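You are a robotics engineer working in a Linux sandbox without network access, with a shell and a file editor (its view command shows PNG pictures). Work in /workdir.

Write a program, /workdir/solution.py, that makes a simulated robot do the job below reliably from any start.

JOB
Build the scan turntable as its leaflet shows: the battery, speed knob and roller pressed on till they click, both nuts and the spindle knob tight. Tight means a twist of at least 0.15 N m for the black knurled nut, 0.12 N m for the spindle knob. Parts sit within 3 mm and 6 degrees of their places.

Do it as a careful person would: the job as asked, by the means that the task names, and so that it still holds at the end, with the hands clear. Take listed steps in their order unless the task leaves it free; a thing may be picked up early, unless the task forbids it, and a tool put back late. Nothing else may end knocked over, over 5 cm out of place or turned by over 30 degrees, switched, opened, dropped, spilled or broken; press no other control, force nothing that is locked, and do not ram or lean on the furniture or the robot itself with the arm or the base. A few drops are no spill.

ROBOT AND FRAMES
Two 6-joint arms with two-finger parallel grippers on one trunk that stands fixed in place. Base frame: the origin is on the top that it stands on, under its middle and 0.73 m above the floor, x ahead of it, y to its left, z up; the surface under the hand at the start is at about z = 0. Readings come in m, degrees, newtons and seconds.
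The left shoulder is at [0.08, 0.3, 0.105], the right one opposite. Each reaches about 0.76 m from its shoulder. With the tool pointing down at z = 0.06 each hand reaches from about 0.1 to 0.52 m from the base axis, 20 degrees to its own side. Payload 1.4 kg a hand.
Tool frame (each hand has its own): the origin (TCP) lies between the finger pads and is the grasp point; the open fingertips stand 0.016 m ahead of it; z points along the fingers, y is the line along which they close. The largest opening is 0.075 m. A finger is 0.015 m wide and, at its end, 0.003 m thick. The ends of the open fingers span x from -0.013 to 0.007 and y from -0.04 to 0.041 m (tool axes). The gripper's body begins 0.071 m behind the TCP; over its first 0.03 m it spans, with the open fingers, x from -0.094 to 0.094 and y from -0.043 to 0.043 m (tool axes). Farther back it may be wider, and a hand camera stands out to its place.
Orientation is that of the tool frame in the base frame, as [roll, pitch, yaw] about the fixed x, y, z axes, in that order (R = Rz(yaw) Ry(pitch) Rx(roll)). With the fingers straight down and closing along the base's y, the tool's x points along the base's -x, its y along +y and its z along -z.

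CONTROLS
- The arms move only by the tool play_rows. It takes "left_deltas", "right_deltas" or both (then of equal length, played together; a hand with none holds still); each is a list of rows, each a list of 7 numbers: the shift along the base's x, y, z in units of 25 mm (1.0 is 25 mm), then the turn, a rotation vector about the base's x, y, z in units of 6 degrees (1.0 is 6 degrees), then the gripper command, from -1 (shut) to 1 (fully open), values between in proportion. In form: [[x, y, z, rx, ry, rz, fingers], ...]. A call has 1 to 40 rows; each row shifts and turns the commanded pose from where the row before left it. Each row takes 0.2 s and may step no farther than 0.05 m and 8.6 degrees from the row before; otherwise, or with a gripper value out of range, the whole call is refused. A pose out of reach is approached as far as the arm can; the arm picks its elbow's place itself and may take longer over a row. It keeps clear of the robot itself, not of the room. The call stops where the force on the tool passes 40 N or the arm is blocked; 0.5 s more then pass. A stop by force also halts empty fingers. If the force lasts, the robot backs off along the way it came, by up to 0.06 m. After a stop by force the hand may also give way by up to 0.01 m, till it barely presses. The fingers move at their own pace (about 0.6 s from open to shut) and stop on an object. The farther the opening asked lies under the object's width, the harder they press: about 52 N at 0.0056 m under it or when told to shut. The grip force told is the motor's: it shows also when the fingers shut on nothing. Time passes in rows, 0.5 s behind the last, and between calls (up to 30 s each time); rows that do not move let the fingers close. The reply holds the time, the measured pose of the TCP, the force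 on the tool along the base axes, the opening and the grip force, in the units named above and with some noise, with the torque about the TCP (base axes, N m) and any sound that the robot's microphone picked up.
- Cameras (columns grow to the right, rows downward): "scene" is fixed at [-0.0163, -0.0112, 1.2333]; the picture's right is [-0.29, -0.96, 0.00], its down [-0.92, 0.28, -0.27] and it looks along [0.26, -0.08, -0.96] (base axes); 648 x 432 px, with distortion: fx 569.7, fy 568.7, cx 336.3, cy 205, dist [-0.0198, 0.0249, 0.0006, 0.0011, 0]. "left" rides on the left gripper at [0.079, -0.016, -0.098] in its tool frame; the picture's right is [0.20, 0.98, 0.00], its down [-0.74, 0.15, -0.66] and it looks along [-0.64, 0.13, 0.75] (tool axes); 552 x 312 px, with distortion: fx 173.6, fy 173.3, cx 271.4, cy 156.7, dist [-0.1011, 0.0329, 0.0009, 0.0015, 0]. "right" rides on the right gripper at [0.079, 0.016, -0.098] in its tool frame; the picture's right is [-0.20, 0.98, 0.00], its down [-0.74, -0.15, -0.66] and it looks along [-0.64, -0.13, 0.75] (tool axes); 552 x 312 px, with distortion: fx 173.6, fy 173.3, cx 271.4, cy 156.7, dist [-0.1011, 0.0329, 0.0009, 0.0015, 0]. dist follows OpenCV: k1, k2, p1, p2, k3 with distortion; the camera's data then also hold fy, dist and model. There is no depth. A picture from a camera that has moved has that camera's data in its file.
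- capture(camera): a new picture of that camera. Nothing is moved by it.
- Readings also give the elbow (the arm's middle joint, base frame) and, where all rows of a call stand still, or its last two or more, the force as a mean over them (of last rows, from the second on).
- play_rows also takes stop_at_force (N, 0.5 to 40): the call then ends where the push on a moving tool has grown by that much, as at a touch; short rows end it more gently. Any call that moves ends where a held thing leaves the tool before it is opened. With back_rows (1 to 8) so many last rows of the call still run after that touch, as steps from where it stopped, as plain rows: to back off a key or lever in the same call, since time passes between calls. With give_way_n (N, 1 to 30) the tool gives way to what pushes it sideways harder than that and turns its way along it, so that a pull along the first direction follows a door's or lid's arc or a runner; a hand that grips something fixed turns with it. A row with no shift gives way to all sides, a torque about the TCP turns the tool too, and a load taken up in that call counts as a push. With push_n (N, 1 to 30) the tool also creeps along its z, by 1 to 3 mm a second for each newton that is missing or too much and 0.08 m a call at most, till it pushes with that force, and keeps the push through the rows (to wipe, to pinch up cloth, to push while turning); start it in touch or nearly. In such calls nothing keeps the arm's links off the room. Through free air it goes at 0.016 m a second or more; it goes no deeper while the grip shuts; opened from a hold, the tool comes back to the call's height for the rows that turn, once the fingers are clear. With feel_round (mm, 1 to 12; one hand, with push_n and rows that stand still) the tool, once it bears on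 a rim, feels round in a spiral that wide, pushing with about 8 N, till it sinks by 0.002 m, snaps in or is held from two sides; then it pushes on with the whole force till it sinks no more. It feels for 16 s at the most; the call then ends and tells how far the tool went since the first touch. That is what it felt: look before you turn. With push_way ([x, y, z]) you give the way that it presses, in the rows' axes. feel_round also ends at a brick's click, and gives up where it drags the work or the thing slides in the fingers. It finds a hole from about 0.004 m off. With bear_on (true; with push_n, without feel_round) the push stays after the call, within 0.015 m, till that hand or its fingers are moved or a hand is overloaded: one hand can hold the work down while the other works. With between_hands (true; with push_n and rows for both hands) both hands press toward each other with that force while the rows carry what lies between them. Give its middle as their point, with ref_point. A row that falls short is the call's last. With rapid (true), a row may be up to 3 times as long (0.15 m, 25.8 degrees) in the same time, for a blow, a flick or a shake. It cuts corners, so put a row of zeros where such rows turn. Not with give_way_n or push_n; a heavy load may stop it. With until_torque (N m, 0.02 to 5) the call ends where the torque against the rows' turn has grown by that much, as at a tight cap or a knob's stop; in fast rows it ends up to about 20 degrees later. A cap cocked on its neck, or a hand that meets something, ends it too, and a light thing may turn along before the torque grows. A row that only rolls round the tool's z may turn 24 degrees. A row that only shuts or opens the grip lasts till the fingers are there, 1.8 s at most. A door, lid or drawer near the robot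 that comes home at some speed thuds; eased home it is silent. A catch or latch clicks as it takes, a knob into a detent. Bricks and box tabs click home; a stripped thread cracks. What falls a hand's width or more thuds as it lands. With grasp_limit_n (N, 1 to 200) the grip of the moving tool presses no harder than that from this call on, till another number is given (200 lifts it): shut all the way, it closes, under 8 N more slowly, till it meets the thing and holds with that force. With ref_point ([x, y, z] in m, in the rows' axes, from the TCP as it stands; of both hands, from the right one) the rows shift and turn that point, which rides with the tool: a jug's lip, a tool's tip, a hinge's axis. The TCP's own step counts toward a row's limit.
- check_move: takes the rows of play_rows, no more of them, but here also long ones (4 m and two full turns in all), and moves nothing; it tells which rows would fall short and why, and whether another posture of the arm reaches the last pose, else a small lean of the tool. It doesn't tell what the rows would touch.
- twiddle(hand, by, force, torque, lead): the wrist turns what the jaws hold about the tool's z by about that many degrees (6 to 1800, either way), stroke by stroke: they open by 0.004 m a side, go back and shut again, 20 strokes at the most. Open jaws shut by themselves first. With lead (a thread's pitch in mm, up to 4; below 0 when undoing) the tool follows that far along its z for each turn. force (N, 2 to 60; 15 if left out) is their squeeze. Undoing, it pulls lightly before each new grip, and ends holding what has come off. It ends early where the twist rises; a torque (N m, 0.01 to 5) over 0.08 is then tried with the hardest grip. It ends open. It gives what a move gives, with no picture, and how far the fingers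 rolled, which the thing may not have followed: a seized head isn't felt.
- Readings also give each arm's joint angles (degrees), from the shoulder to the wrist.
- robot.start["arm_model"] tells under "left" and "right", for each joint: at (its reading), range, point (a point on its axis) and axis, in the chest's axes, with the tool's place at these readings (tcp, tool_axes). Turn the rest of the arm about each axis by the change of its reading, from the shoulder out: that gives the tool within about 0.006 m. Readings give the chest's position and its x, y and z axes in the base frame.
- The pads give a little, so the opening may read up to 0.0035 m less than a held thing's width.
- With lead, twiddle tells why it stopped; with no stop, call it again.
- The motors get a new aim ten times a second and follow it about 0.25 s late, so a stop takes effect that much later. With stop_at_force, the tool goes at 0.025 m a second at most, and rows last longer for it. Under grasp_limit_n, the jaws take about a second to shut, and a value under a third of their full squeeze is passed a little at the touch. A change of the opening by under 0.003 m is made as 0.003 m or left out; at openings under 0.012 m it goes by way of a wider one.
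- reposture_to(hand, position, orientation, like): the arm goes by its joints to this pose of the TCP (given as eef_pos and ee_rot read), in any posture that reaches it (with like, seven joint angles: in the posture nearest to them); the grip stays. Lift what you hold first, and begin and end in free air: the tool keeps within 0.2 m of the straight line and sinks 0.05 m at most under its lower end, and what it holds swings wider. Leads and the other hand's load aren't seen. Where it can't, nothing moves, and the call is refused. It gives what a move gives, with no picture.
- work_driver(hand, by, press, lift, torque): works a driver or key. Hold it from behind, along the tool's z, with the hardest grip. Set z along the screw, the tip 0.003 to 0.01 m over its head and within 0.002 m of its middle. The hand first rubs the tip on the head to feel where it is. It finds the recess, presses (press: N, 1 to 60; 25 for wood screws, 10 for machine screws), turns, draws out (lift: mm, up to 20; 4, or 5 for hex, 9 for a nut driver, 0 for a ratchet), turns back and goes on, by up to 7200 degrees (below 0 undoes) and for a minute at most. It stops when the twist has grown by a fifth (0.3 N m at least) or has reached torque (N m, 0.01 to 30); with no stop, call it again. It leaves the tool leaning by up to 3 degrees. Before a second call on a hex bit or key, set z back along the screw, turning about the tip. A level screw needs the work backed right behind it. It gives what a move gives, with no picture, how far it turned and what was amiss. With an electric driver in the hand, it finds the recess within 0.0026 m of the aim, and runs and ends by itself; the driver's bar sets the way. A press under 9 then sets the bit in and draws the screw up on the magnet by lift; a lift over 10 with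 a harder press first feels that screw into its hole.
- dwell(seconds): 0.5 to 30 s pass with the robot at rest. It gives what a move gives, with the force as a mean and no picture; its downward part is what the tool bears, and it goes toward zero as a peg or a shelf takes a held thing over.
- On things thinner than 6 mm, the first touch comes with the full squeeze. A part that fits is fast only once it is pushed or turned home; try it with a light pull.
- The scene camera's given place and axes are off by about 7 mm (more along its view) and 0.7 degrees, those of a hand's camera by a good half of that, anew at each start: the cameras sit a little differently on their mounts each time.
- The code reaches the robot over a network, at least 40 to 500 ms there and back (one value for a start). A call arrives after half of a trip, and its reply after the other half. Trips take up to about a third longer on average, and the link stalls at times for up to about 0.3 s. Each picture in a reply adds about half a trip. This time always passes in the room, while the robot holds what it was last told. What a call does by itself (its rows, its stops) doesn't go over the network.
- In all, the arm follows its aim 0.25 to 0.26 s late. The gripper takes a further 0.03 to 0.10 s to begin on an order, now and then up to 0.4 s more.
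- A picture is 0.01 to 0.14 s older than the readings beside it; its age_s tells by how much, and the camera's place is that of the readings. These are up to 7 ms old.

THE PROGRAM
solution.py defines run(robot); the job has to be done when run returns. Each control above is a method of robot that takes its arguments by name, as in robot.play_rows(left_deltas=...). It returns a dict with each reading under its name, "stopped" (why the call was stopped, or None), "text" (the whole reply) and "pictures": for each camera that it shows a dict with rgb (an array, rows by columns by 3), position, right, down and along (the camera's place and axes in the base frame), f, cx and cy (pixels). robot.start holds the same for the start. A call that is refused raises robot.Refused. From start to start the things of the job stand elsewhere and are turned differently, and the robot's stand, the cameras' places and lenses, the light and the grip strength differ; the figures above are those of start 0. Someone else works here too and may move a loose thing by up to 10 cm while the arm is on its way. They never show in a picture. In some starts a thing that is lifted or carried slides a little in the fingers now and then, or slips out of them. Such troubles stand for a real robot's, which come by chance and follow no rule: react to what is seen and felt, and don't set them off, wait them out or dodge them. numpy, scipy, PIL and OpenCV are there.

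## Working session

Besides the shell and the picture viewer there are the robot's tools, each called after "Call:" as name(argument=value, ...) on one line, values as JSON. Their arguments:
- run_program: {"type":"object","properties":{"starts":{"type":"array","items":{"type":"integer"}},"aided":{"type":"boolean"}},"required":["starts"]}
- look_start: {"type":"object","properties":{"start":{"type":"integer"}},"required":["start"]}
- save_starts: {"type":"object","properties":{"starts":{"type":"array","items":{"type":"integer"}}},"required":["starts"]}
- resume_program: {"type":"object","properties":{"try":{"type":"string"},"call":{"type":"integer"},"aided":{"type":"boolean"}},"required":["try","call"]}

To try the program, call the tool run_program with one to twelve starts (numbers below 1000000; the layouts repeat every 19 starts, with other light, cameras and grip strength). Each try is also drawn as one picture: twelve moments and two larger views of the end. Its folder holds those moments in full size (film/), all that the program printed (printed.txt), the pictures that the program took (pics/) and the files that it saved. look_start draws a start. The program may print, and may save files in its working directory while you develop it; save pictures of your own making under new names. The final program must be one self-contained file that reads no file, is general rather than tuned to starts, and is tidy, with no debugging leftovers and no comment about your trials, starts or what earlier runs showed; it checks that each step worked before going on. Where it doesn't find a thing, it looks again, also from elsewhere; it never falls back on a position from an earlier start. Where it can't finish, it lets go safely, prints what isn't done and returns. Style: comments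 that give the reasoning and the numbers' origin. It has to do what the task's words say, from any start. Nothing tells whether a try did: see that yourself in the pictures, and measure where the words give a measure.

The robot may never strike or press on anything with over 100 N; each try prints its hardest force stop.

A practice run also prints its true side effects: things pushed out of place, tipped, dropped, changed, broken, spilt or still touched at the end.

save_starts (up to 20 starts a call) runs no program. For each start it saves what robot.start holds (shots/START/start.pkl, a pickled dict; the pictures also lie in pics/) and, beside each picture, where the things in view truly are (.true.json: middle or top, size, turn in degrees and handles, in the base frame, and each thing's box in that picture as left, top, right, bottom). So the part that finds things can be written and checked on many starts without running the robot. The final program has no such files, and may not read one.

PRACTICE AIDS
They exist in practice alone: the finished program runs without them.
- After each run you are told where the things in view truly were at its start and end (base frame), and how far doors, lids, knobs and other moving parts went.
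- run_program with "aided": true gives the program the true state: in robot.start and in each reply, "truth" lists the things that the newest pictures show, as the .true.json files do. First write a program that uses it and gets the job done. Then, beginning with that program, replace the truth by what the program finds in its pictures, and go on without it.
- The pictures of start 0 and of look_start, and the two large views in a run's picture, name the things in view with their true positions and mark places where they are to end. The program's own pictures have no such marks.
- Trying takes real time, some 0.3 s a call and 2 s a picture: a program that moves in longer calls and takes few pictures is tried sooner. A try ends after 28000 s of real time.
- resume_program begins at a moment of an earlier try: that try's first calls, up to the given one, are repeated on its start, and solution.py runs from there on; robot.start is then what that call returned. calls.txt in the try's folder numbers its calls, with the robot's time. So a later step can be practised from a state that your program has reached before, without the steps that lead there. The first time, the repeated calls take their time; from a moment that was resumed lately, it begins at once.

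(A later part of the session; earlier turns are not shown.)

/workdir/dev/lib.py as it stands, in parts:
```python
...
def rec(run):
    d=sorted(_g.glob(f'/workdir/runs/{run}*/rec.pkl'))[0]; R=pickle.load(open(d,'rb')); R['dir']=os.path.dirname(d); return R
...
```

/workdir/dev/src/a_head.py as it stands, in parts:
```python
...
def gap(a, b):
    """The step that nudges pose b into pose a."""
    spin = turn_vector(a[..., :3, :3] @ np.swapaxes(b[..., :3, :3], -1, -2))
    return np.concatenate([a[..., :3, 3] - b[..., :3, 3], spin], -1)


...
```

```bash
cd /workdir/dev; cat src/d_view.py src/g_calib.py src/h_table.py
```

```text
# ---------------------------------------------------------------------------
# Pictures, and fitting a shape's edges to one.
# ---------------------------------------------------------------------------

def sample(image, pixels):
    """Interpolated values of an image at an array of (column, row)."""
    grid = pixels.reshape(-1, pixels.shape[-2], 2).astype(np.float32)
    out = cv2.remap(image, grid, None, cv2.INTER_CUBIC, borderMode=cv2.BORDER_REPLICATE)
    return out.reshape(pixels.shape[:-1] + image.shape[2:])


class View:
    """A picture with its camera.  `pose` is the best guess of where the camera truly was, and
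    `blind` marks the pixels in which the robot is in the way."""

    def __init__(self, picture):
        self.rgb = np.asarray(picture['rgb'], np.float32)
        left, _, right = np.linalg.svd(np.array([picture[k] for k in ('right', 'down', 'along')], float).T)
        self.told = self.pose = pose(picture['position'], left @ right)
        self.focus = np.array([picture['f'], picture.get('fy', picture['f'])])
        self.centre = np.array([picture['cx'], picture['cy']])
        self.dist = np.array(picture.get('dist', np.zeros(5)), float)
        self.size = np.array(self.rgb.shape[1::-1])
        self.blind = np.zeros(self.rgb.shape[:2], np.uint8)
        self.arm = self.joints = None  # Of a hand's camera.

    @property
    def eye(self):
        return self.pose[:3, 3]

    def to_pixels(self, local):
        """Pixels of points in the camera's frame (OpenCV's lens model)."""
        x, y = (local[..., i] / np.maximum(local[..., 2], MM) for i in (0, 1))
        k1, k2, p1, p2, k3 = self.dist
        r2 = np.minimum(x * x + y * y, 4)  # Beyond the picture's corners the polynomial means nothing.
        gain = 1 + r2 * (k1 + r2 * (k2 + r2 * k3))
        bent = [x * gain + 2 * p1 * x * y + p2 * (r2 + 2 * x * x), y * gain + p1 * (r2 + 2 * y * y) + 2 * p2 * x * y]
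        return np.stack(bent, -1) * self.focus + self.centre

    def project(self, points):
        return self.to_pixels((points - self.eye) @ self.pose[:3, :3])

    def on_plane(self, pixels, z=0.0):
        """Where the pixels' sight lines meet a level plane (far away, if they don't)."""
        pixels = np.asarray(pixels, float)
        matrix = np.array([[self.focus[0], 0, self.centre[0]], [0, self.focus[1], self.centre[1]], [0, 0, 1]])
        flat = cv2.undistortPointsIter(pixels.reshape(-1, 1, 2), matrix, self.dist, None, None, (3, 20, 1e-6))
        rays = np.c_[flat[:, 0], np.ones(len(flat))] @ self.pose[:3, :3].T
        points = self.eye + rays * ((z - self.eye[2]) / np.minimum(rays[:, 2:], -1e-3))
        return points.reshape(pixels.shape[:-1] + (3,))

    def shows(self, pixels, border=3):
        inside = ((pixels >= border) & (pixels < self.size - 1 - border)).all(-1)
        whole = np.clip(pixels + 0.5, 0, self.size - 1).astype(int)
        return inside & (self.blind[whole[..., 1], whole[..., 0]] == 0)

    def blank(self, points, margin):
        """Marks the convex hull of these points, widened by `margin` pixels, as blind."""
        local = (points - self.eye) @ self.pose[:3, :3]
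        pixels = self.to_pixels(local[local[:, 2] > 10 * MM])
        if len(pixels) > 2:
            hull = cv2.convexHull(np.clip(pixels, -5000, 5000).round().astype(np.int32))
            cv2.fillConvexPoly(self.blind, hull, 1)
            cv2.polylines(self.blind, [hull], True, 1, 2 * margin)

    def edge_marks(self, shape, place, others=()):
        """The shape's edge points that show here: world points, their pixels, the edges' normals
        in the picture (pointing outward where the edge has a sign), and the signs."""
        rows = Thing(shape, place).edges(self.eye)
        points, ways = rows[:, :3], rows[:, 3:6]
        pixels = self.project(points)
        seen = self.shows(pixels)
        for other in others:
            seen[seen] = ~other.hides(points[seen], self.eye)
        points, pixels, ways = points[seen], pixels[seen], ways[seen]
        along = unit(self.project(points + 0.1 * MM * ways) - pixels)
        return points, pixels, along[:, ::-1] * [-1, 1], rows[seen, 6]

    def edge_profiles(self, pixels, normals, signs, reach):
        """Strength of the colour step across each mark, at offsets of up to `reach` pixels, and
        the local brightness, against which a step is weighed."""
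        offsets = np.arange(-reach - 1, reach + 1.1, 0.5)
        line = pixels[:, None] + offsets[:, None] * normals[:, None]
        along = (normals[:, ::-1] * [-1, 1])[:, None]
        colours = sum(sample(self.rgb, line + k * along) for k in (-1, 0, 1)) / 3
        step = (colours[:, 4:] - colours[:, :-4]) / 2
        strength = np.where(signs[:, None] == 0, np.sqrt((step * step).mean(2)),
                            np.maximum(signs[:, None] * step.mean(2), 0))
        return offsets[2:-2], strength, colours[:, 2:-2].mean(2) + 40

    def nearest_edges(self, pixels, normals, signs, reach):
        """For each mark the offset of the likeliest edge, and a weight from 0 to 1 for its clarity."""
        offsets, strength, level = self.edge_profiles(pixels, normals, signs, reach)
        before, here, after = strength[:, :-2], strength[:, 1:-1], strength[:, 2:]
        contrast = np.where((here >= before) & (here > after), here / level[:, 1:-1], 0)
        best = np.argmax(np.sqrt(contrast) * np.exp(-(offsets[1:-1] / reach) ** 2), 1)
        before, here, after, contrast = (a[np.arange(len(best)), best] for a in (before, here, after, contrast))
        vertex = 0.5 * (before - after) / np.minimum(before - 2 * here + after, -1e-6)
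        # The grain of the pictures alone gives contrasts of about 0.015.
        return offsets[best + 1] + 0.5 * np.clip(vertex, -1, 1), np.clip((contrast - 0.015) / 0.05, 0, 1)

    def pixel_rates(self, points, normals):
        """Pixels that each mark moves along its normal for a metre of shift in x, y and z."""
        moved = self.project(points + 0.01 * MM * np.eye(3)[:, None]) - self.project(points)
        return (moved * normals).sum(2).T / (0.01 * MM)


class Fit:
    """Pose of a shape as one view shows it.  `doubt` is the covariance of the guess (of a step
    about the shape's origin).  Gives `pose`, `info` (inverse covariance from the picture alone),
    `count` (edge points in view) and `match` (the share of them that lie on an edge)."""

    def __init__(self, view, shape, guess, doubt, others=(), reaches=(4, 3, 2, 2), start=None):
        self.pose, self.doubt = guess if start is None else start, doubt
        self.info, self.count, self.match = np.zeros((6, 6)), 0, 0.0
        prior = np.linalg.inv(doubt)
        for reach in reaches:
            points, pixels, normals, signs = view.edge_marks(shape, self.pose, others)
            self.count = len(points)
            if self.count < 10:
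                self.match = 0.0
                return
            offsets, clarity = view.nearest_edges(pixels, normals, signs, reach)
            rates = view.pixel_rates(points, normals)
            rates = np.c_[rates, np.cross(points - self.pose[:3, 3], rates)]
            # Neighbouring marks share their errors: all together count like 60 of 0.35 pixels each.
            worth = clarity * np.where(signs == 0, 0.6, 1) / (0.35 ** 2 * max(2, self.count / 60))
            away, step = gap(self.pose, guess), np.zeros(6)
            for scale in reach * np.array([1, 0.5, 0.33, 0.25, 0.25]):
                weights = worth / (1 + ((offsets - rates @ step) / scale) ** 2)
                self.info = rates.T @ (weights[:, None] * rates)
                step = np.linalg.solve(self.info + prior, rates.T @ (weights * offsets) - prior @ away)
            self.pose = nudged(self.pose, step)
            self.match = np.mean(np.minimum(2 * clarity, 1) * (np.abs(offsets - rates @ step) < 0.9))
        self.doubt = np.linalg.inv(self.info + prior)


def edge_scores(view, shape, guess, places, others=(), blur=1.0):
    """How well the shape's edges lie on the picture's, for each of a stack of poses near a guess."""
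    points, _, normals, signs = view.edge_marks(shape, guess, others)
    if len(points) < 10:
        return np.zeros(len(places))
    soft = np.log(cv2.GaussianBlur(view.rgb, (0, 0), blur) + 40)
    slopes = [cv2.Sobel(soft, -1, 1 - k, k) * (view.blind == 0)[..., None].astype(np.float32) / 8 for k in (0, 1)]
    keep = slice(None, None, 1 + len(points) // 400)
    points, normals, signs = carry(inverse(guess), points[keep]), normals[keep].astype(np.float32), signs[keep]
    scores = []
    for batch in np.array_split(places, 1 + len(places) // 500):
        pixels = view.project(carry(batch, points)).astype(np.float32)
        step = sum(cv2.remap(slopes[k], pixels, None, cv2.INTER_LINEAR) * normals[:, k, None] for k in (0, 1))
        value = np.where(signs == 0, 0.6 * np.sqrt((step * step).mean(2)), signs * step.mean(2))
        scores.append(np.clip(value * (1 + blur) / 0.12, -0.5, 1).mean(1))
    return np.concatenate(scores)


def search_fit(view, shape, guess, doubt, others=()):
    """A Fit from a guess that may be many pixels off: poses are drawn at random from the doubt,
    and then again more narrowly around the best of them."""
    draw = lambda count: RANDOM.multivariate_normal(np.zeros(6), doubt, count)
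    rough = view.project(nudged(guess, draw(50))[:, :3, 3]).std(0).max()
    steps, width = 1.2 * draw(int(np.clip(12 * rough ** 2, 300, 5000))), min(0.5, 3 / rough)
    for blur, kept in (1.8, 24), (1.4, 12), (1.0, 3):
        steps = steps[np.argsort(-edge_scores(view, shape, guess, nudged(guess, steps), others, blur))[:kept]]
        if kept > 3:
            steps, width = np.vstack([steps, steps.repeat(40, 0) + width * draw(40 * kept)]), width * 0.6
    return max((Fit(view, shape, guess, doubt, others, start=nudged(guess, step)) for step in steps),
               key=lambda fit: fit.match)


# ---------------------------------------------------------------------------
# Calibration.  The readings are off by fixed joint offsets of some degrees, and the cameras by
# their mounts.  Pictures of the fingers, and of the base from different postures, tell both.
# ---------------------------------------------------------------------------

# Expected sizes of an arm's errors: joint offsets (6), the TCP's shift at the start (3), the lean
# of the arm's stand (2), the tool's shift on the wrist (3), the camera's shift and turn (6).
ARM_ERRORS = np.r_[np.radians([0.7, 0.7, 0.8, 3.5, 3, 3]), np.array([4, 4, 8]) * MM, [0.5 * DEG] * 2,
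                   np.array([1, 1, 3]) * MM, [4 * MM] * 3, [0.4 * DEG] * 3]
# What such a calibration leaves over (play and sag), as a step of the camera.
CAMERA_SCATTER = spread(0.5 * MM, 0.15 * DEG)
FINGER_SCATTER = spread(0.3 * MM, 0.4 * DEG)


class Calibration:
    """Unknowns: the errors of each arm, then x, y and yaw of the base, counted from a first guess.
    A sighting is of the base from some joint angles, or (with no angles) of the arm's own fingers."""

    def __init__(self, arms, base):
        self.arms, self.guess = list(arms), base
        self.scales = np.r_[np.tile(ARM_ERRORS, len(self.arms)), 0.015, 0.015, 2 * DEG]
        self.values, self.info = np.zeros(len(self.scales)), np.eye(len(self.scales))
        self.sightings = []

    def amended(self, arm, values):
        """The arm's true linkage and camera mount."""
        errors = (values * self.scales)[..., self.arms.index(arm) * len(ARM_ERRORS):]
        offsets, shift, lean, longer, mount, _ = np.split(errors, [6, 9, 11, 14, 20], -1)
        # The offsets turn the tool by degrees, yet where it starts it is only mm off.
        stand = pose(shift - offsets @ arm.motors.jacobian(arm.motors.zero)[:3].T, turn(lean @ np.eye(2, 3)))
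        return arm.motors.amended(offsets, stand, longer), nudged(arm.told_mount, mount)

    def base(self, values=None):
        x, y, yaw = np.moveaxis((self.values if values is None else values)[..., -3:] * self.scales[-3:], -1, 0)
        return standing(self.guess[0, 3] + x, self.guess[1, 3] + y, yaw_of(self.guess) + yaw)

    def expected(self, arm, joints):
        """What is sighted, in the camera's frame; how each unknown moves it there; and its scatter."""
        values = self.values + 1e-4 * np.eye(len(self.values) + 1, len(self.values), -1)
        link, mount = self.amended(arm, values)
        seen = inverse(mount) if joints is None else inverse(link.forward(joints) @ mount) @ self.base(values)
        far = lever(seen[0, :3, 3])
        return seen[0], gap(seen[1:], seen[0]).T / 1e-4, FINGER_SCATTER if joints is None else far @ CAMERA_SCATTER @ far.T

    def gain(self, arm, joints):
        """How much a picture of the base from this posture would add to what is known."""
        _, rates, scatter = self.expected(arm, joints)
        return np.linalg.slogdet(self.info + rates.T @ np.linalg.solve(3 * scatter, rates))[1]

    def sight(self, view, shape, joints):
        """Fits a shape where this view should show it, working in the camera's frame."""
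        view = copy.copy(view)
        view.pose, view.blind = np.eye(4), view.blind * (joints is not None)
        seen, rates, scatter = self.expected(view.arm, joints)
        return search_fit(view, shape, seen, rates @ np.linalg.solve(self.info, rates.T) + 4 * scatter)

    def add(self, arm, joints, fit):
        self.sightings.append((arm, joints, fit.pose, np.linalg.inv(fit.info + np.eye(6))))
        for _ in range(5):
            self.info, pull = np.eye(len(self.values)), -self.values
            for arm, joints, measured, doubt in self.sightings:
                seen, rates, scatter = self.expected(arm, joints)
                miss, weight = gap(measured, seen), np.linalg.inv(doubt + scatter)
                weight /= 1 + min(miss @ weight @ miss / 25, 20)  # One that disagrees with the rest counts less.
                self.info, pull = self.info + rates.T @ weight @ rates, pull + rates.T @ weight @ miss
            self.values = self.values + np.linalg.solve(self.info, pull)
        for arm in self.arms:
            arm.link, arm.mount = self.amended(arm, self.values)

    def learn(self, view):
        """Takes in what a hand's picture shows of the fingers and the base; tells if it shows the base."""
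        # A right fit has 0.7 to 0.95 of its marks on edges, a wrong one under 0.5.
        for shape, joints in (FingerOutline(view.arm.opening), None), (BASE, view.joints):
            fit = self.sight(view, shape, joints)
            if fit.match > 0.6:
                self.add(view.arm, joints, fit)
        return fit.match > 0.6


# ---------------------------------------------------------------------------
# What is known of the table.
# ---------------------------------------------------------------------------

MAST = Shape([Cylinder(radius, 0, top, 'dark') for radius, top in ((54, 15), (40, 70), (26, 150))], pitch=9)
LEAFLET = Shape([Box((306, 433), 0, 3, 'white', sign=-1)], pitch=6)
LEANING = pose(0 * UP, about(1, -59 * DEG)) @ pose([0.153, 0, 0])  # A leaflet, from the middle of its foot.
SMALL_PARTS = [kind for kind in KINDS if kind.radius < 0.017]  # From above they look much alike.
SURE = 1.0  # A sighting is worth more than this once a hand's camera has made out its edges.


def find_base(scan, shape):
    """The pose of the base (of this shape, with what is fitted to it), if the view shows it.  Only its
    rings and pins tell one end from the other: 0.76 or more of the edges match, against under 0.5."""
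    ahead = lambda p: (p[..., 0] > 0.1) & (p[..., 0] < 0.65) & (np.abs(p[..., 1]) < 0.55)
    doubt = spread([4 * MM, 4 * MM, 8 * MM], [0.7 * DEG, 0.7 * DEG, 4 * DEG])
    fits = [search_fit(scan.view, shape, seen.pose @ standing(0, 0, half), doubt) for half in (0, np.pi)
            for seen in likeliest(scan.search(BASE, standing(0, 0, np.arange(0, 180, 10) * DEG), ahead, 128, 0.25))[:3]]
    best = max(fits, key=lambda fit: fit.match, default=None)
    note('find_base', fits=[(f.match, f.pose) for f in fits])  # DEV
    return levelled(best.pose) if best and best.match > 0.55 else None


def find_leaflets(view, base):
    """The room that the leaflets take, in strips: ours stands behind the base, the neighbour's to its left."""
    strips, guess = [], standing(base[0, 3] + 0.14, base[1, 3])
    for doubt in spread([0.03, 0.05, MM], [0.1 * DEG, DEG, 2 * DEG]), spread([4 * MM, 0.04, MM], [0.1 * DEG, DEG, DEG]):
        fit = max((search_fit(view, LEAFLET, guess @ LEANING, doubt) for _ in range(3)), key=lambda f: f.match)
        # One that is not made out is given more room.
        place, spare = (fit.pose, 6) if fit.match > 0.5 else (guess @ LEANING, 30)
        strips += [carry(place, block((x, x + 10), (-216 - spare, 216 + spare), (-3, spare))) for x in range(-153, 153, 10)]
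        guess = place @ inverse(LEANING) @ pose([0, 0.67, 0])
    return strips


def find_rack(scan, base):
    """The wooden rack's outline, as a flat piece; it is 15 mm thick."""
    rows, columns = np.nonzero(ndimage.binary_opening(length((scan.tones - TONES['wood']) * TONE_WEIGHTS) < 0.55, iterations=2))
    points = scan.view.on_plane(np.c_[columns, rows], 15 * MM) if len(rows) else np.zeros((0, 3))
    points = points[(np.abs(points[:, 0] - 0.35) < 0.3) & (np.abs(points[:, 1] - base[1, 3]) < 0.45)]
    if len(points) < 100:
        return []
    points = points[length(points - np.median(points, 0)) < 0.11]
    corners = cv2.boxPoints(cv2.minAreaRect(points[:, :2].astype(np.float32)))
    return [np.array([[*corner, z] for corner in corners for z in (0, 15 * MM)])]


class Table:
    """The base's pose, what is fitted to it (in its frame), the loose things, and what stands fixed."""

    def __init__(self, arms):
        self.arms, self.base = arms, None
        self.fitted, self.loose = [Thing(BASE, np.eye(4))], []
        self.fixtures, self.rack, self.clutter = MAST.pieces, [], []
        self.overview = None  # The scan of the scene camera's last picture.
        self.mistakes = []    # Sightings that a closer look did not bear out.

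    @property
    def build(self):
        return Thing(Assembly(self.fitted), self.base)

    def chart(self, view):
        """Finds the fixtures in a picture of the scene camera.  The wall is where the mat ends."""
        self.fixtures = MAST.pieces + find_leaflets(view, self.base)
        scan = self.scan(view)
        wall = view.on_plane(np.argwhere(ndimage.binary_opening(scan.mat, iterations=4))[::20, ::-1])[:, 0].max()
        self.fixtures.append(block((max(wall, self.base[0, 3] + 0.25) / MM, 900), (-900, 900), (0, 600)))
        self.rack = find_rack(scan, self.base)

    def scan(self, view, with_build=False):
        """A scan in which the robot and the fixtures are left out, and mostly the build too."""
        robot = [piece for arm in self.arms for piece in arm.pieces(arm is not view.arm)]
        return Scan(view, self.fixtures + self.rack + robot + ([] if with_build else self.build.pieces))

    def terrain(self, arm, extra=()):
        """All that is in this arm's way, with the other arm as a column where it is parked.  Beyond
        our share of the table the neighbour's things are not told apart."""
        y = 300 if arm.side == 'right' else -300
        others = [block((10, 110), (y - 50, y + 50), (0, 450)), block((150, 700), (self.base[1, 3] / MM + 560, 900), (0, 90))]
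        things = [piece for thing in [self.build] + self.loose for piece in thing.pieces]
        return Terrain(self.fixtures + self.rack + self.clutter + things + others + list(extra))

    def is_ours(self, points):
        return (points[..., 0] > 0.02) & (points[..., 0] < 0.72) & (np.abs(points[..., 1] - self.base[1, 3]) < 0.56)

    def needed(self, kind):
        return sum(step.kind is kind for step in STEPS) - sum(thing.shape is kind for thing in self.fitted)

    def parts(self, kind):
        """The loose things that are taken for the parts of this kind."""
        alike = [thing for thing in self.loose if thing.shape is kind and thing.worth > 0.2]
        return sorted(alike, key=lambda thing: -thing.worth)[:self.needed(kind)]

    def foreign(self, place):
        """A malus for what lies beyond the yellow line, 0.35 m left of the base, among the neighbour's things."""
        return 2 * np.clip(place[1, 3] - self.base[1, 3] - 0.38, 0, 0.1)

    def take_in(self, scan, wanted):
        """Where `wanted` holds, forgets the things that are gone and searches by colour for the kinds
        that are not yet accounted for.  Gives the new sightings."""
        self.loose = [thing for thing in self.loose if not (wanted(thing.pose[:3, 3]) and scan.is_bare(thing))]
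        kinds = [kind for kind in KINDS if sum(part.worth > SURE for part in self.parts(kind)) < self.needed(kind)]
        new = []
        for seen in likeliest([seen for kind in kinds for seen in scan.search(kind, kind.upright, wanted)]):
            mistaken = sum(old.shape is seen.shape and overlap(old, seen) for old in self.mistakes)
            seen.worth = max(0.01, seen.quality - 0.3 * mistaken - self.foreign(seen.pose))
            rivals = [thing for thing in self.loose if overlap(thing, seen)]
            if all(thing.worth < seen.worth for thing in rivals) and not overlap(seen, Thing(BASE, self.base)):
                self.loose = [thing for thing in self.loose if thing not in rivals] + [seen]
                new.append(seen)
        return new

    def take_stock(self, view):
        """Brings all that is loose up to date from a picture of the scene camera."""
        self.overview = self.scan(view)
        self.take_in(self.overview, self.is_ours)
        self.clutter = [piece for piece in self.overview.strangers(self.loose) if self.is_ours(piece.mean(0))]
        note('stock', cam=view.pose, loose=[(t.shape, t.pose, t.worth) for t in self.loose], clutter=[c.mean(0) for c in self.clutter])  # DEV

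    def identify(self, scan, thing):
        """Tells by its edges and colours in a hand's picture what a thing is, and just where.  The right
        kind has 0.6 to 0.95 of its edges matched."""
        view, others, options = scan.view, self.around(thing), []
        if len(view.edge_marks(thing.shape, thing.pose, others)[0]) < 0.5 * len(thing.edges(view.eye)):
            return
        for kind in SMALL_PARTS if thing.shape in SMALL_PARTS else [thing.shape]:
            doubt = spread(np.array([5, 5, 1.5]) * MM, np.array([0.3, 0.3, 0.01 if kind.period == 15 else 9]) * DEG)
            fit = search_fit(view, kind, thing.pose, doubt, others)
            colour = max([-0.5] + [seen.quality for seen in scan.match(kind, fit.pose, 2)])
            options.append((fit.match + colour + 0.1 * (kind is thing.shape), kind, fit))
        score, kind, fit = max(options, key=lambda option: option[0])
        note('ident', was=thing.shape, worth=thing.worth, kind=kind, score=score, match=fit.match, pose=fit.pose, guess=thing.pose, cam=view.pose, tool=view.arm.tool, w=view.arm.opening)  # DEV
        if min(fit.match, score - 0.15) - self.foreign(fit.pose) > 0.58:
            thing.shape, thing.pose, thing.doubt = kind, fit.pose, fit.doubt
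            thing.worth = SURE + fit.match - self.foreign(fit.pose)
            self.loose = [other for other in self.loose if other is thing or not overlap(other, thing)]
            self.clutter = [piece for piece in self.clutter if length(piece.mean(0) - fit.pose[:3, 3]) > kind.radius + 0.02]
        else:
            thing.worth = 0.0
            self.mistakes.append(copy.copy(thing))

    def examine(self, view, centre):
        """Brings the things around a point up to date from a hand's picture: colours propose, edges confirm."""
        scan = self.scan(view)
        wanted = lambda points: (length(points[..., :2] - centre[:2]) < 0.12) & self.is_ours(points)
        for thing in [thing for thing in self.loose if wanted(thing.pose[:3, 3])]:
            self.identify(scan, thing)
        for thing in self.take_in(scan, wanted):
            self.identify(scan, thing)

    def hiding_places(self):
        """Where to look for a part: first at what has not been made out, then all over the table."""
        odd = [piece.mean(0) for piece in self.clutter] + [t.pose[:3, 3] for t in self.loose if t.worth < SURE]
        grid = [np.array([x, self.base[1, 3] + y, 0]) for x in (0.08, 0.22, 0.36, 0.5) for y in np.arange(-0.45, 0.5, 0.15)]
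        places = []
        for place in sorted(odd, key=lambda p: self.foreign(pose(p))) + sorted(grid, key=lambda p: p[0]):
            if all(length(place - other) > 0.06 for other in places):
                places.append(place * [1, 1, 0])
        return places

    def bare_spots(self, terrain, kind, near):
        """Spots between the robot and the leaflet where a part can stand well clear of all else, nearest first."""
        spots = [np.array([x, y, 0]) for x in np.arange(0.18, 0.47, 0.035) for y in np.arange(-0.42, 0.3, 0.035)]
        spots = [spot for spot in spots if spot[1] < self.base[1, 3] + 0.3 and terrain.is_bare(spot, kind.radius + 0.018)
                 and self.overview.is_bare(Thing(kind, pose(spot)), 0.9)]
        return sorted(spots, key=lambda spot: length(spot - near))

    def around(self, part):
        """The things that may hide some of a part."""
        return [self.build] + [other for other in self.loose if other is not part
                               and length(other.pose[:3, 3] - part.pose[:3, 3]) < other.shape.radius + 0.1]

    def host(self, step):
        return next(thing for thing in self.fitted if thing.shape is (step.host or BASE))

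    def place(self, step, turn=0.0):
        """Pose of the step's part in the base's frame, once it is fitted."""
        return levelled(self.host(step).pose @ standing(*step.at, turn), step.seat)

    def sight_base(self, view, step, part):
        """The base's pose as this view shows it, with `part` in front; brings the step's host up to date.
        This pose shares the calibration's errors with all else in the view, so they drop out."""
        build = self.build
        away = self.base[:3, 3] - view.eye
        fit = Fit(view, build.shape, self.base, spread(1.5 * MM, 0.4 * DEG, arm=away), [part])
        if fit.match < 0.6:  # The base may have been pushed.
            doubt = spread(1 * MM, 0.3 * DEG, arm=away) + spread([6 * MM, 6 * MM, 0], [0, 0, 3 * DEG])
            fit = max(fit, search_fit(view, build.shape, self.base, doubt, [part]), key=lambda f: f.match)
        note('base', cam=view.pose, tool=view.arm.tool, w=view.arm.opening, pose=fit.pose, match=fit.match, count=fit.count, fitted=[(t.shape, t.pose) for t in self.fitted], part=(part.shape, part.pose))  # DEV
        if fit.match < 0.35:
            raise Setback('the base is not where it was')
        self.base = levelled(fit.pose)
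        if step.host:
            # A host has some play in its seat, and the platter may turn.
            host = self.host(step)
            others = [part] + [Thing(t.shape, fit.pose @ t.pose) for t in self.fitted if t is not host]
            doubt = spread([0.4 * MM, 0.4 * MM, 0.2 * MM], [0.1 * DEG, 0.1 * DEG, (4 if step.host is PLATTER else 1) * DEG])
            seen = Fit(view, host.shape, fit.pose @ host.pose, doubt, others)
            if seen.match > 0.45:
                host.pose = levelled(inverse(fit.pose) @ seen.pose, host.pose[2, 3])
        return fit.pose
```

```bash
cd /workdir/dev; cat sh.py; cat sv.py; cat tl.py; cat lib.py | head -80
```

```text
"""sh.py RUN FROM TO [tags] : notes in short"""
from lib import *
R=rec(sys.argv[1]); a,b=int(sys.argv[2]),int(sys.argv[3]); tags=sys.argv[4:]
np.set_printoptions(precision=1); mm=lambda v:np.asarray(v)*1e3
for n in R['notes']:
    t=n['tag']
    if not a<=n['call']<=b or t=='truth' or tags and t not in tags: continue
    if t=='move': o=(n['kind'],n['arm'],'%.1f'%n['cost'],n['spot'],'tilt %.0f'%(180-np.degrees(lean_of(n['grip']))),mm(n['pose'][:3,3]))
    elif t in('hover','low','held'): o=('%.2f'%n['match']+('/%.2f'%n['m0'] if 'm0' in n else ''),mm(n['pose'][:3,3]),'lean %.1f'%np.degrees(lean_of(n['pose'])))+(('d',mm(gap(n['pose'],n['guess'])[:3]),np.degrees(gap(n['pose'],n['guess'])[3:])) if 'guess' in n else ())+(('w %.1f'%mm(n['w']),) if t=='held' else ())
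    elif t=='ident': o=(n['was'][-5:],'%.2f'%n['worth'],'>',n['kind'][-5:],'s%.2f m%.2f'%(n['score'],n['match']),mm(n['pose'][:3,3]),'d',mm(gap(n['pose'],n['guess'])[:3]))
    elif t=='stock': o=(' '.join('%s%.0f(%.0f,%.0f)'%(k.replace('spindle ','S').split()[-1][:3],w*100,*mm(p[:2,3])) for k,p,w in n['loose']),'clutter',' '.join('(%.0f,%.0f)'%tuple(mm(c[:2])) for c in n['clutter']))
    elif t=='base': o=('%.2f'%n['match'],n['count'],mm(n['pose'][:3,3]),np.degrees(turn_vector(n['pose'][:3,:3])))
    elif t=='peck': o=(mm(n['spot']),mm(n['at']),'h %.1f'%mm(n['h']),n['F'])
    elif t in('sink','press'): o=(mm(n['at']),'h %.1f up %.1f'%(mm(n['h']),mm(n['up'])),n['F'],n.get('rocks',n.get('snap')))
    elif t=='stroke': o=(n['stop'] and n['stop'][:20],'T %.2f r %.0f'%(n['T'],np.degrees(n['reached'])),n['F'],mm(n['at']),'w %.1f'%mm(n['w']))
    elif t=='creep': o=('T %.2f %.0f'%(n['T'],np.degrees(n['angle'])),)
    elif t=='inspect': o=('%.2f/%.2f'%(n['match'],n['m1']),n['count'],mm(n['off'][:3]),np.degrees(n['off'][3:]))
    elif t=='scene': o=('%.2f'%n['match'],mm(n['pose'][:3,3]),mm(n['first'][:3,3]),mm(n['base'][:3,3]))
    elif t=='find_base': o=([round(float(m),2) for m,_ in n['fits']],)
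    elif t=='setback': o=(n['text'],)
    else: o=({k:v for k,v in n.items() if k not in('tag','call')},)
    print(n['call'],t,*o)
"""sv.py RUN call call ... : the pictures of these calls with their fits drawn in -> v/a.png"""
from lib import *
KIND={k.name:k for k in (s.kind for s in STEPS)}; KIND['base']=BASE
def tile(R,c,half=62,sc=3,draw=True):
    v=View(pic_of(R,c)); N=[n for n in R['notes'] if n['call']==c and 'cam' in n]; items=[]
    if not N: return cv2.resize(gam(v.rgb.astype(np.uint8))[::-1,::-1],(2*half*sc,half*sc))
    v.pose=N[0]['cam']
    for p in hand_pieces(N[0]['w']): v.blank(carry(N[0]['tool'],p),1)
    for n in N:
        if n['tag']!='base': items.insert(0,(KIND[n['kind']],n['pose']))
        else: items.append((Assembly(Thing(KIND[k],p) for k,p in n['fitted']),n['pose']))
    im=overlay(v,items,sc,None,flip=False) if draw else cv2.resize(gam(v.rgb.astype(np.uint8)),None,fx=sc,fy=sc,interpolation=cv2.INTER_CUBIC)
    u=(v.project(items[0][1][None,:3,3]+UP*.008)[0]*sc).astype(int); h=half*sc
    im=cv2.copyMakeBorder(im,h,h,h,h,0); return im[max(u[1],0):u[1]+2*h,max(u[0],0):u[0]+2*h][::-1,::-1]
if __name__=='__main__':
    R=rec(sys.argv[1]); C=sys.argv[2:]
    mont([tile(R,abs(int(c)),draw=int(c)>0) for c in C],4,labels=C)
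"""tl.py RUN A B: lean of the held part (deg, about x,y,z) at each note with a position"""
from t42 import ck,glob
from lib import *
R=rec(sys.argv[1]); a,b=int(sys.argv[2]),int(sys.argv[3]); J=ck(sorted(glob.glob(R['dir']+'/ck_*.pkl'))[0]); A={x.side:x for x in J.arms}; np.set_printoptions(precision=1); grip=None; last=None
for n in R['notes']:
    if n['tag']=='move': arm=A[n['arm']]; first=True
    if n['tag']=='held' and (first or n['pose'][2,3]<.026): grip=inverse(n['tool'])@(n['slid'] if n['match']>n['m0']+.08 else n['pose']); first=False
    if n['tag'] in sys.argv[4:] and a<=n['call']<=b:
        r=R['log'][n['call']-1][2]; arm.read(r); P=arm.tool@grip; print(n['call'],n['tag'],n['at']*1e3,'lean',np.degrees(P[:2,2]),'F',n['F'],'T',np.round(arm.torque,2).tolist(),'w %.1f'%(arm.opening*1e3),r.get('heard') or '')
import os; os.environ['OMP_NUM_THREADS']='1'; os.environ['OPENBLAS_NUM_THREADS']='1'
import glob as _g, pickle, json, time, sys
for _f in sorted(_g.glob('/workdir/dev/src/*.py')): exec(compile(open(_f).read(),_f,'exec'))
from vw import load,mont,gam,zoom
np.set_printoptions(precision=2,suppress=True,linewidth=200)
def overlay(v,items,sc=3,pad=10,others=(),flip=True):
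    im=cv2.resize(gam(v.rgb.astype(np.uint8)),None,fx=sc,fy=sc,interpolation=cv2.INTER_CUBIC); U=[]
    for (sh,pl),col in zip(items,itertools.cycle([(255,0,0),(0,255,255),(255,255,0)])):
        uv=v.edge_marks(sh,pl,others)[1]; U.append(uv)
        for u in uv: cv2.circle(im,tuple(((u+.5)*sc-.5).round().astype(int)),1,col,-1)
    uv=np.vstack(U)
    if len(uv) and pad is not None:
        lo=np.maximum((uv.min(0)-pad)*sc,0).astype(int); hi=((uv.max(0)+pad)*sc).astype(int); im=im[lo[1]:hi[1],lo[0]:hi[0]]
    return im[::-1,::-1] if flip else im
def rec(run):
    d=sorted(_g.glob(f'/workdir/runs/{run}*/rec.pkl'))[0]; R=pickle.load(open(d,'rb')); R['dir']=os.path.dirname(d); return R
def pic_of(R,call):
    """picture of the given call (1-based)"""
    name,kw,r,_=R['log'][call-1]; cam=kw['camera']; p=dict(r['pictures'][cam])
    files=sorted((f for f in _g.glob(R['dir']+'/pics/*_%s.png'%cam) if not os.path.basename(f).startswith('000')),key=lambda f:int(os.path.basename(f).split('_')[0]))
    later=sum(l[0]=='capture' and l[1]['camera']==cam for l in R['log'][call:])
    p['rgb']=cv2.imread(files[-1-later])[:,:,::-1]; return p
def note(*a,**k): NOTES.append((a,k))
NOTES=[]
```

```bash
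cd /workdir/dev; python sh.py 023_start2 144 175 move low held base | cut -c1-220 | head -40
```

```text
147 move roller right 1.3 None tilt 12 [201.3 -69.1  -0.5]
151 low 0.84 [200.4 -65.7  -1.5] lean 0.1 d [0.3 0.4 0.5] [-0.1  0.  -0. ]
154 held 0.89/0.76 [198.3 -67.   14.3] lean 0.2 d [-0.9  1.9  1.2] [-0. -0.  0.] w 14.9
156 base 0.80 1245 [407.6 -95.8   0. ] [ -0.1   0.  -90. ]
158 held 0.94/0.94 [406.7 -67.8  60.2] lean 0.5 d [0.1 0.1 0.1] [-0.2  0.1 -0. ] w 14.9
158 base 0.73 1069 [406.9 -96.    0.2] [ -0.3   0.3 -90. ]
```

```bash
cd /workdir/dev; cat > t48.py <<'E'
"""t48.py RUN: held notes, stayed vs slid in the tool frame"""
from lib import *
np.set_printoptions(precision=1)
for run in sys.argv[1:]:
    R=rec(run)
    for n in R['notes']:
        if n['tag']=='held':
            T=n['tool']; d=lambda p:np.r_[T[:3,:3].T@gap(p,n['guess'])[:3]*1e3,np.degrees(T[:3,:3].T@gap(p,n['guess'])[3:])]
            print(run[-7:],n['call'],n['kind'][-6:],'z%.0f'%(n['pose'][2,3]*1e3),'%.2f'%n['m0'],d(n['pose']),'%.2f'%n['match'],d(n['slid']) if n['match']!=n['m0'] else '', '*' if n['match']>n['m0']+.08 else '')
E
python t48.py 023_start2 023_start7 023_start12 | cut -c1-150; python sv.py 023_start2 151 154 -154 158
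```

```text
_start2 48 roller z13 0.86 [-0.7 -0.1  0.1 -0.1 -0.2  0.3] 0.86  
_start2 52 roller z31 0.83 [ 0.5  0.1 -1.   0.   0.3 -0.7] 0.81 [ 1.2 -0.  -1.9  0.1  1.6 -0.8] 
_start2 70 attery z11 0.70 [-0.3  0.3  1.4  0.   0.5  0.1] 0.98 [ 0.   0.3  0.5 -0.   4.1  0.1] *
_start2 74 attery z29 0.95 [ 0.1 -0.  -1.4 -0.1 -1.5 -0. ] 0.95  
_start2 99 motor z12 0.86 [-1.6 -0.6 -0.2 -0.1 -0.4  0.2] 0.86  
_start2 103 motor z28 0.71 [-0.2 -0.1 -0.1  0.2 -0.2 -0.2] 0.70 [-0.6 -0.2  0.1  0.4 -1.  -0.2] 
_start2 125 d knob z12 1.00 [ 0.1  0.1 -0.1  0.  -0.1 -0. ] 1.00  
_start2 129 d knob z53 0.70 [ 0.2 -0.  -0.1 -0.  -0.   0. ] 0.97 [ 2.5 -0.4 -2.9  0.6  7.7 -0.2] *
_start2 131 d knob z22 0.94 [ 0.1  0.  -0.   0.  -0.1 -0. ] 0.94  
_start2 135 d knob z54 0.71 [ 0.1 -0.  -0.1 -0.  -0.   0. ] 0.93 [ 2.4 -0.4 -2.8  0.6  7.7 -0.2] *
_start2 154 roller z14 0.76 [-2.2 -0.2 -0.7  0.   0.1 -0. ] 0.89 [-0.9 -0.2 -2.2  0.1  4.9 -0. ] *
_start2 158 roller z60 0.94 [-0.1 -0.1 -0.  -0.   0.2  0. ] 0.94  
_start2 182 roller z21 1.00 [-0.  -0.2 -0.1 -0.   0.1  0. ] 1.00  
_start2 186 roller z63 0.89 [ 0.  -0.1 -0.1 -0.   0.2  0. ] 0.89  
_start2 216 roller z19 1.00 [-0.1 -0.1 -0.  -0.   0.1  0. ] 1.00  
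_start2 220 roller z63 0.89 [ 0.2 -0.1 -0.2 -0.   0.2  0. ] 0.89  
_start2 297 roller z22 0.68 [ 0.2  0.  -0.1 -0.   0.1 -0. ] 0.94 [ 2.5  0.2 -2.8 -0.2  3.9  0.1] *
_start2 315 roller z14 0.72 [-2.2 -0.3 -0.7 -0.   0.1  0. ] 1.00 [-1.  -0.2 -1.7  0.1  5.2  0.1] *
_start2 319 roller z58 0.94 [ 0.2  0.  -0.1 -0.   0.1  0. ] 0.94  
_start2 337 roller z21 1.00 [-0.  -0.1 -0.  -0.   0.   0. ] 1.00  
_start2 341 roller z61 1.00 [ 0.1 -0.1 -0.1 -0.   0.1  0. ] 1.00  
_start2 371 roller z24 1.00 [ 0.  -0.1 -0.  -0.   0.   0. ] 1.00  
_start2 375 roller z62 0.83 [ 0.1  0.   0.  -0.   0.2  0. ] 0.83  
_start2 410 roller z25 0.83 [ 0.3 -0.  -0.1 -0.   0.1  0. ] 1.00 [ 2.   0.2 -2.1 -0.2  3.1  0.1] *
_start2 429 roller z13 0.99 [-1.9 -0.1 -0.6  0.  -0.1  0. ] 0.99  
_start2 433 roller z59 0.86 [-0.1 -0.1  0.   0.  -0.1  0. ] 0.86  
_start2 457 idler z10 0.92 [ 0.7  0.3  0.1  0.   0.1 -0.1] 0.92  
_start2 461 idler z67 0.80 [ 0.1  0.  -0.  -0.1  0.2  0.1] 0.80 [ 0.2  0.  -0.2 -0.2  0.4  0.1] 
_start2 486 drum z9 0.89 [-0.4  0.  -1.  -0.1  0.1  0.3] 0.89  
_start2 490 drum z100 0.80 [ 0.1  0.2 -0.1 -0.1  0.1  0.3] 0.80 [ 0.3  0.2 -0.3 -0.4  0.4  0.4] 
_start2 510 l post z16 0.85 [-1.1 -0.4 -0.7 -0.1  0.1 -0.1] 0.85  
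_start2 514 l post z40 0.81 [ 0.1 -0.4 -0.3  0.1 -0.1  0.1] 0.76 [ 3.7 -1.8 -2.4  2.1  2.9  1. ] 
_start2 538 l post z17 0.93 [-0.7 -0.6 -0.1  0.2  0.1 -0.2] 0.93  
_start2 542 l post z33 0.60 [ 0.1 -0.3  0.1  0.   0.1  0. ] 0.73 [-3.9  1.9  0.5 -3.3 -4.7  0.7] *
_start2 561 l post z15 0.81 [ 0.1 -0.5 -0.3  0.  -0.   0. ] 0.86 [ 0.9 -0.3 -1.9 -0.1 -0.5 -0.1] 
_start2 565 l post z34 0.81 [-0.2  0.5  0.  -0.3 -0.  -0.2] 0.74 [ 2.1  1.   3.9 -2.2 10.7  0.2] 
_start2 586 bridge z12 0.84 [-1.2  0.  -1.1  0.1  0.2  0.1] 0.85 [-0.9  0.1 -1.6  0.9  0.4 -0.1] 
_start2 590 bridge z82 0.90 [-0.1  0.2 -0.6 -0.   0.7 -0.1] 0.90  
_start2 612 nut z13 0.59 [-0.9 -0.1 -0.1 -0.1  0.3  0.1] 0.81 [-6.9 -0.8  6.9 -0.8 -0.3 -0.1] *
_start2 616 nut z81 0.79 [-0.2 -0.3  0.1  0.  -0.   0.1] 0.89 [-2.8 -0.8  3.   0.7 -1.   0.8] *
_start2 639 nut z15 0.64 [-1.4 -0.5 -0.1 -0.  -0.2 -0. ] 0.83 [-4.5 -1.1  2.5  0.4 -5.3 -0.4] *
_start2 643 nut z84 0.98 [-0.5 -0.2  0.5  0.   0.1  0. ] 0.98  
_start7 47 roller z14 0.92 [ 1.2  0.2 -0.2 -0.   0.3  0.1] 0.92  
_start7 51 roller z35 0.87 [ 0.5 -0.2 -0.6 -0.  -0.1 -0. ] 0.87  
_start7 72 attery z13 0.95 [ 0.8  0.  -0.7  0.  -0.2  0.2] 0.95  
_start7 76 attery z30 0.95 [ 0.6  0.3 -0.8 -0.1 -0.1 -0.1] 0.95  
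_start7 100 motor z11 0.90 [-0.3 -0.7  0.  -0.1 -0.8  0.2] 0.90  
_start7 104 motor z34 0.91 [-0.3  0.1  0.2 -0.  -0.7  0. ] 0.91  
_start7 126 d knob z12 0.91 [ 0.7  0.2  0.1 -0.  -0.1 -0. ] 0.91  
_start7 130 d knob z44 0.95 [ 0.2 -0.  -0.1  0.  -0.  -0. ] 0.95  
_start7 142 d knob z29 0.89 [ 0.3  0.   0.   0.  -0.2 -0. ] 0.89  
_start7 146 d knob z58 0.88 [ 0.1  0.   0.1 -0.  -0.1  0. ] 0.88  
_start7 167 roller z15 1.00 [-0.1 -0.2 -0.1  0.  -0.2 -0. ] 1.00  
_start7 171 roller z57 0.80 [-0.1 -0.1 -0.2 -0.   0.   0. ] 1.00 [ 2.4 -0.  -3.3 -0.   6.   0. ] *
_start7 173 roller z26 1.00 [ 0.1 -0.1 -0.1  0.  -0.1 -0. ] 1.00  
_start7 177 roller z63 0.80 [ 0.2 -0.  -0.2 -0.  -0.   0. ] 1.00 [ 3.1  0.2 -4.1 -0.1  6.4  0. ] *
_start7 197 idler z14 0.86 [-1.   0.4 -1.4 -0.1 -0.2  0.2] 0.86  
_start7 201 idler z76 0.79 [ 0.1 -0.  -0.2 -0.1  0.2  0.1] 0.81 [ 0.5 -0.1 -0.6 -0.2  0.5  0.1] 
_start7 218 drum z7 0.93 [ 1.   0.2 -0.5 -0.1 -0.2  0.2] 0.93  
_start7 221 drum z17 0.87 [ 0.1  0.1 -0.1 -0.   0.1  0.1] 0.87  
_start7 243 drum z11 0.92 [ 0.9  0.2  0.1 -0.2 -0.1  0.4] 0.92  
_start7 247 drum z101 0.89 [ 0.2 -0.1 -0.4  0.2  0.7 -0.5] 0.89  
_start7 259 drum z34 0.76 [ 0.2 -0.  -0.3  0.   0.6 -0.1] 0.83 [ 0.7 -0.1 -0.7  0.3  2.  -0.3] 
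_start7 263 drum z108 0.87 [ 0.2 -0.1 -0.2  0.2  0.6 -0.4] 0.87  
_start7 290 l post z15 0.89 [-0.1 -0.2 -0.2  0.   0.1  0. ] 0.89  
_start7 294 l post z38 0.71 [ 0.2  0.1 -0.  -0.1  0.1 -0.1] 0.80 [ 5.   1.9  3.3 -2.4 11.5 -0.8] *
_start7 311 l post z12 0.91 [-0.6 -0.2 -0.1 -0.  -0.1  0. ] 0.91  
_start7 315 l post z28 0.72 [ 0.2  0.  -0.   0.   0.1 -0. ] 0.68 [ 0.2 -0.   1.7 -0.5  1.5  0.4] 
_start7 333 l post z12 0.93 [-0.9 -0.6  0.   0.2  0.  -0.3] 0.93  
_start7 337 l post z31 0.75 [ 0.1  0.1 -0.2 -0.   0.   0. ] 0.79 [ 7.2  2.3 -3.4 -3.5  6.3  3. ] 
_start7 357 bridge z14 0.89 [-0.1  0.3  0.2 -0.2 -0.6  0.3] 0.89  
_start7 361 bridge z87 0.84 [ 0.6 -0.3 -0.8  0.1  0.5 -0.6] 0.83 [ 1.  -0.4 -2.1 -0.3  1.9 -0.7] 
_start7 383 nut z17 0.71 [-0.1 -0.1  0.  -0.1 -0.1  0. ] 0.94 [-6.5 -1.1  7.   0.6 -4.8 -0.6] *
_start7 387 nut z85 0.92 [-0.4 -0.2  0.7  0.   0.1  0.1] 0.92  
_start7 416 nut z19 0.63 [-0.7  0.  -0.2  0.   0.2 -0. ] 0.86 [-7.4  1.1  7.7 -0.5 -1.6  0.4] *
_start7 420 nut z82 0.90 [-0.3  0.3  0.3 -0.1 -0.1 -0.1] 0.90  
_start7 441 nut z13 0.77 [ 0.3 -0.1 -0.1  0.1  0.  -0.1] 0.89 [ 2.4  0.1 -1.7 -0.5 10.8  0.5] *
_start7 445 nut z87 0.76 [ 0.1  0.1  0.4 -0.   0.2  0.1] 0.80 [-0.1  0.1  0.8 -0.4  1.1  0.4] 
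_start7 584 nut z9 0.50 [-1.3  0.2 -0.4 -0.1 -0.   0.1] 0.50 [-1.6  0.5 -0.  -0.6  0.7  0.5] 
_start7 588 nut z85 0.45 [-0.4  0.3 -0.1 -0.  -0.1  0. ] 0.54 [-2.9  0.   4.6  0.3  1.  -0.6] *
start12 51 roller z15 0.84 [-0.  -0.1 -0.  -0.1 -0.4  0.4] 0.83 [-0.2 -0.1  0.1 -0.1 -0.9  0.6] 
start12 55 roller z32 0.87 [ 0.3  0.  -0.9  0.1 -0.4 -1. ] 0.87  
start12 72 attery z12 0.88 [-0.9 -0.1 -0.4 -0.4 -0.9 -0.3] 0.88  
start12 76 attery z35 0.90 [ 0.3  0.3 -0.5 -0.1 -0.4 -0.3] 0.90  
start12 100 motor z10 0.67 [ 0.3  0.1 -0.3 -0.1  0.4  0. ] 0.88 [ 2.6  0.4  0.5 -0.1  7.  -0.5] *
start12 104 motor z29 0.82 [ 0.1  0.2 -0.2  0.1 -0.  -0.2] 0.79 [ 0.5 -0.2 -0.7  0.7  0.1 -0.5] 
start12 122 d knob z14 1.00 [-0.7  0.2 -0.1  0.   0.1  0. ] 1.00  
start12 126 d knob z57 0.96 [ 0.   0.2 -0.3 -0.   0.1 -0. ] 0.96  
start12 146 roller z12 0.95 [-1.   0.2 -0.4 -0.  -0.1  0. ] 0.95  
start12 150 roller z59 0.80 [ 0.1  0.1 -0.1  0.   0.1 -0. ] 0.95 [ 1.5 -0.1 -2.  -0.2  4.3  0.2] *
start12 162 roller z23 0.95 [-0.   0.1 -0.  -0.  -0.1  0. ] 0.95  
start12 166 roller z60 0.75 [ 0.1  0.1 -0.1  0.   0.1 -0. ] 0.85 [ 1.4 -0.2 -1.6 -0.2  4.1  0.1] *
start12 186 idler z14 0.92 [ 0.2  0.3 -0.3 -0.   0.   0.1] 0.92  
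start12 190 idler z66 0.84 [ 0.  -0.1 -0.6 -0.1 -1.1  0.1] 0.84 [-0.3  0.  -0.2 -0.1 -1.8  0.1] 
start12 210 drum z10 0.84 [-0.6 -0.  -0.4 -0.  -0.1  0.1] 0.84 [-0.6  0.  -0.4 -0.2 -0.2  0.1] 
start12 214 drum z102 0.78 [ 0.2  0.1 -0.1 -0.3  0.2  0.4] 0.84 [ 0.4  0.2 -0.2 -1.3  1.2  0.8] 
start12 236 l post z13 0.85 [ 0.7 -0.3 -0.3  0.1  0.1  0. ] 0.90 [ 1.4 -0.1 -1.8 -0.3 -0.2 -0.1] 
start12 240 l post z36 0.72 [ 0.4 -0.2 -0.3  0.1  0.2  0.1] 0.83 [ 5.8 -0.3  4.3 -0.1 13.5  0.6] *
start12 261 l post z15 0.98 [ 0.7  0.3 -0.1  0.   0.2 -0.1] 0.98  
start12 265 l post z36 0.85 [-0.1 -0.2  0.2  0.2 -0.1 -0.3] 0.85  
start12 277 l post z22 0.98 [ 0.1  0.  -0.1  0.1  0.1 -0.1] 0.98  
start12 281 l post z79 0.87 [-0.1 -0.4  0.2  0.3 -0.1 -0.6] 0.87  
start12 284 l post z12 0.97 [-0.1  0.  -0.1  0.   0.2 -0.1] 0.97  
start12 314 l post z15 0.92 [ 0.6 -0.2 -0.  -0.3 -0.1  0.4] 0.92  
start12 318 l post z34 0.88 [ 0.2 -0.2  0.1  0.   0.1 -0. ] 0.88  
start12 330 l post z16 0.93 [ 0.1 -0.1 -0.1 -0.1 -0.   0.1] 0.93  
start12 334 l post z38 0.78 [ 0.1 -0.   0.1 -0.   0.1  0. ] 0.83 [ 0.3 -0.1  1.2 -0.   1.7  0. ] 
```

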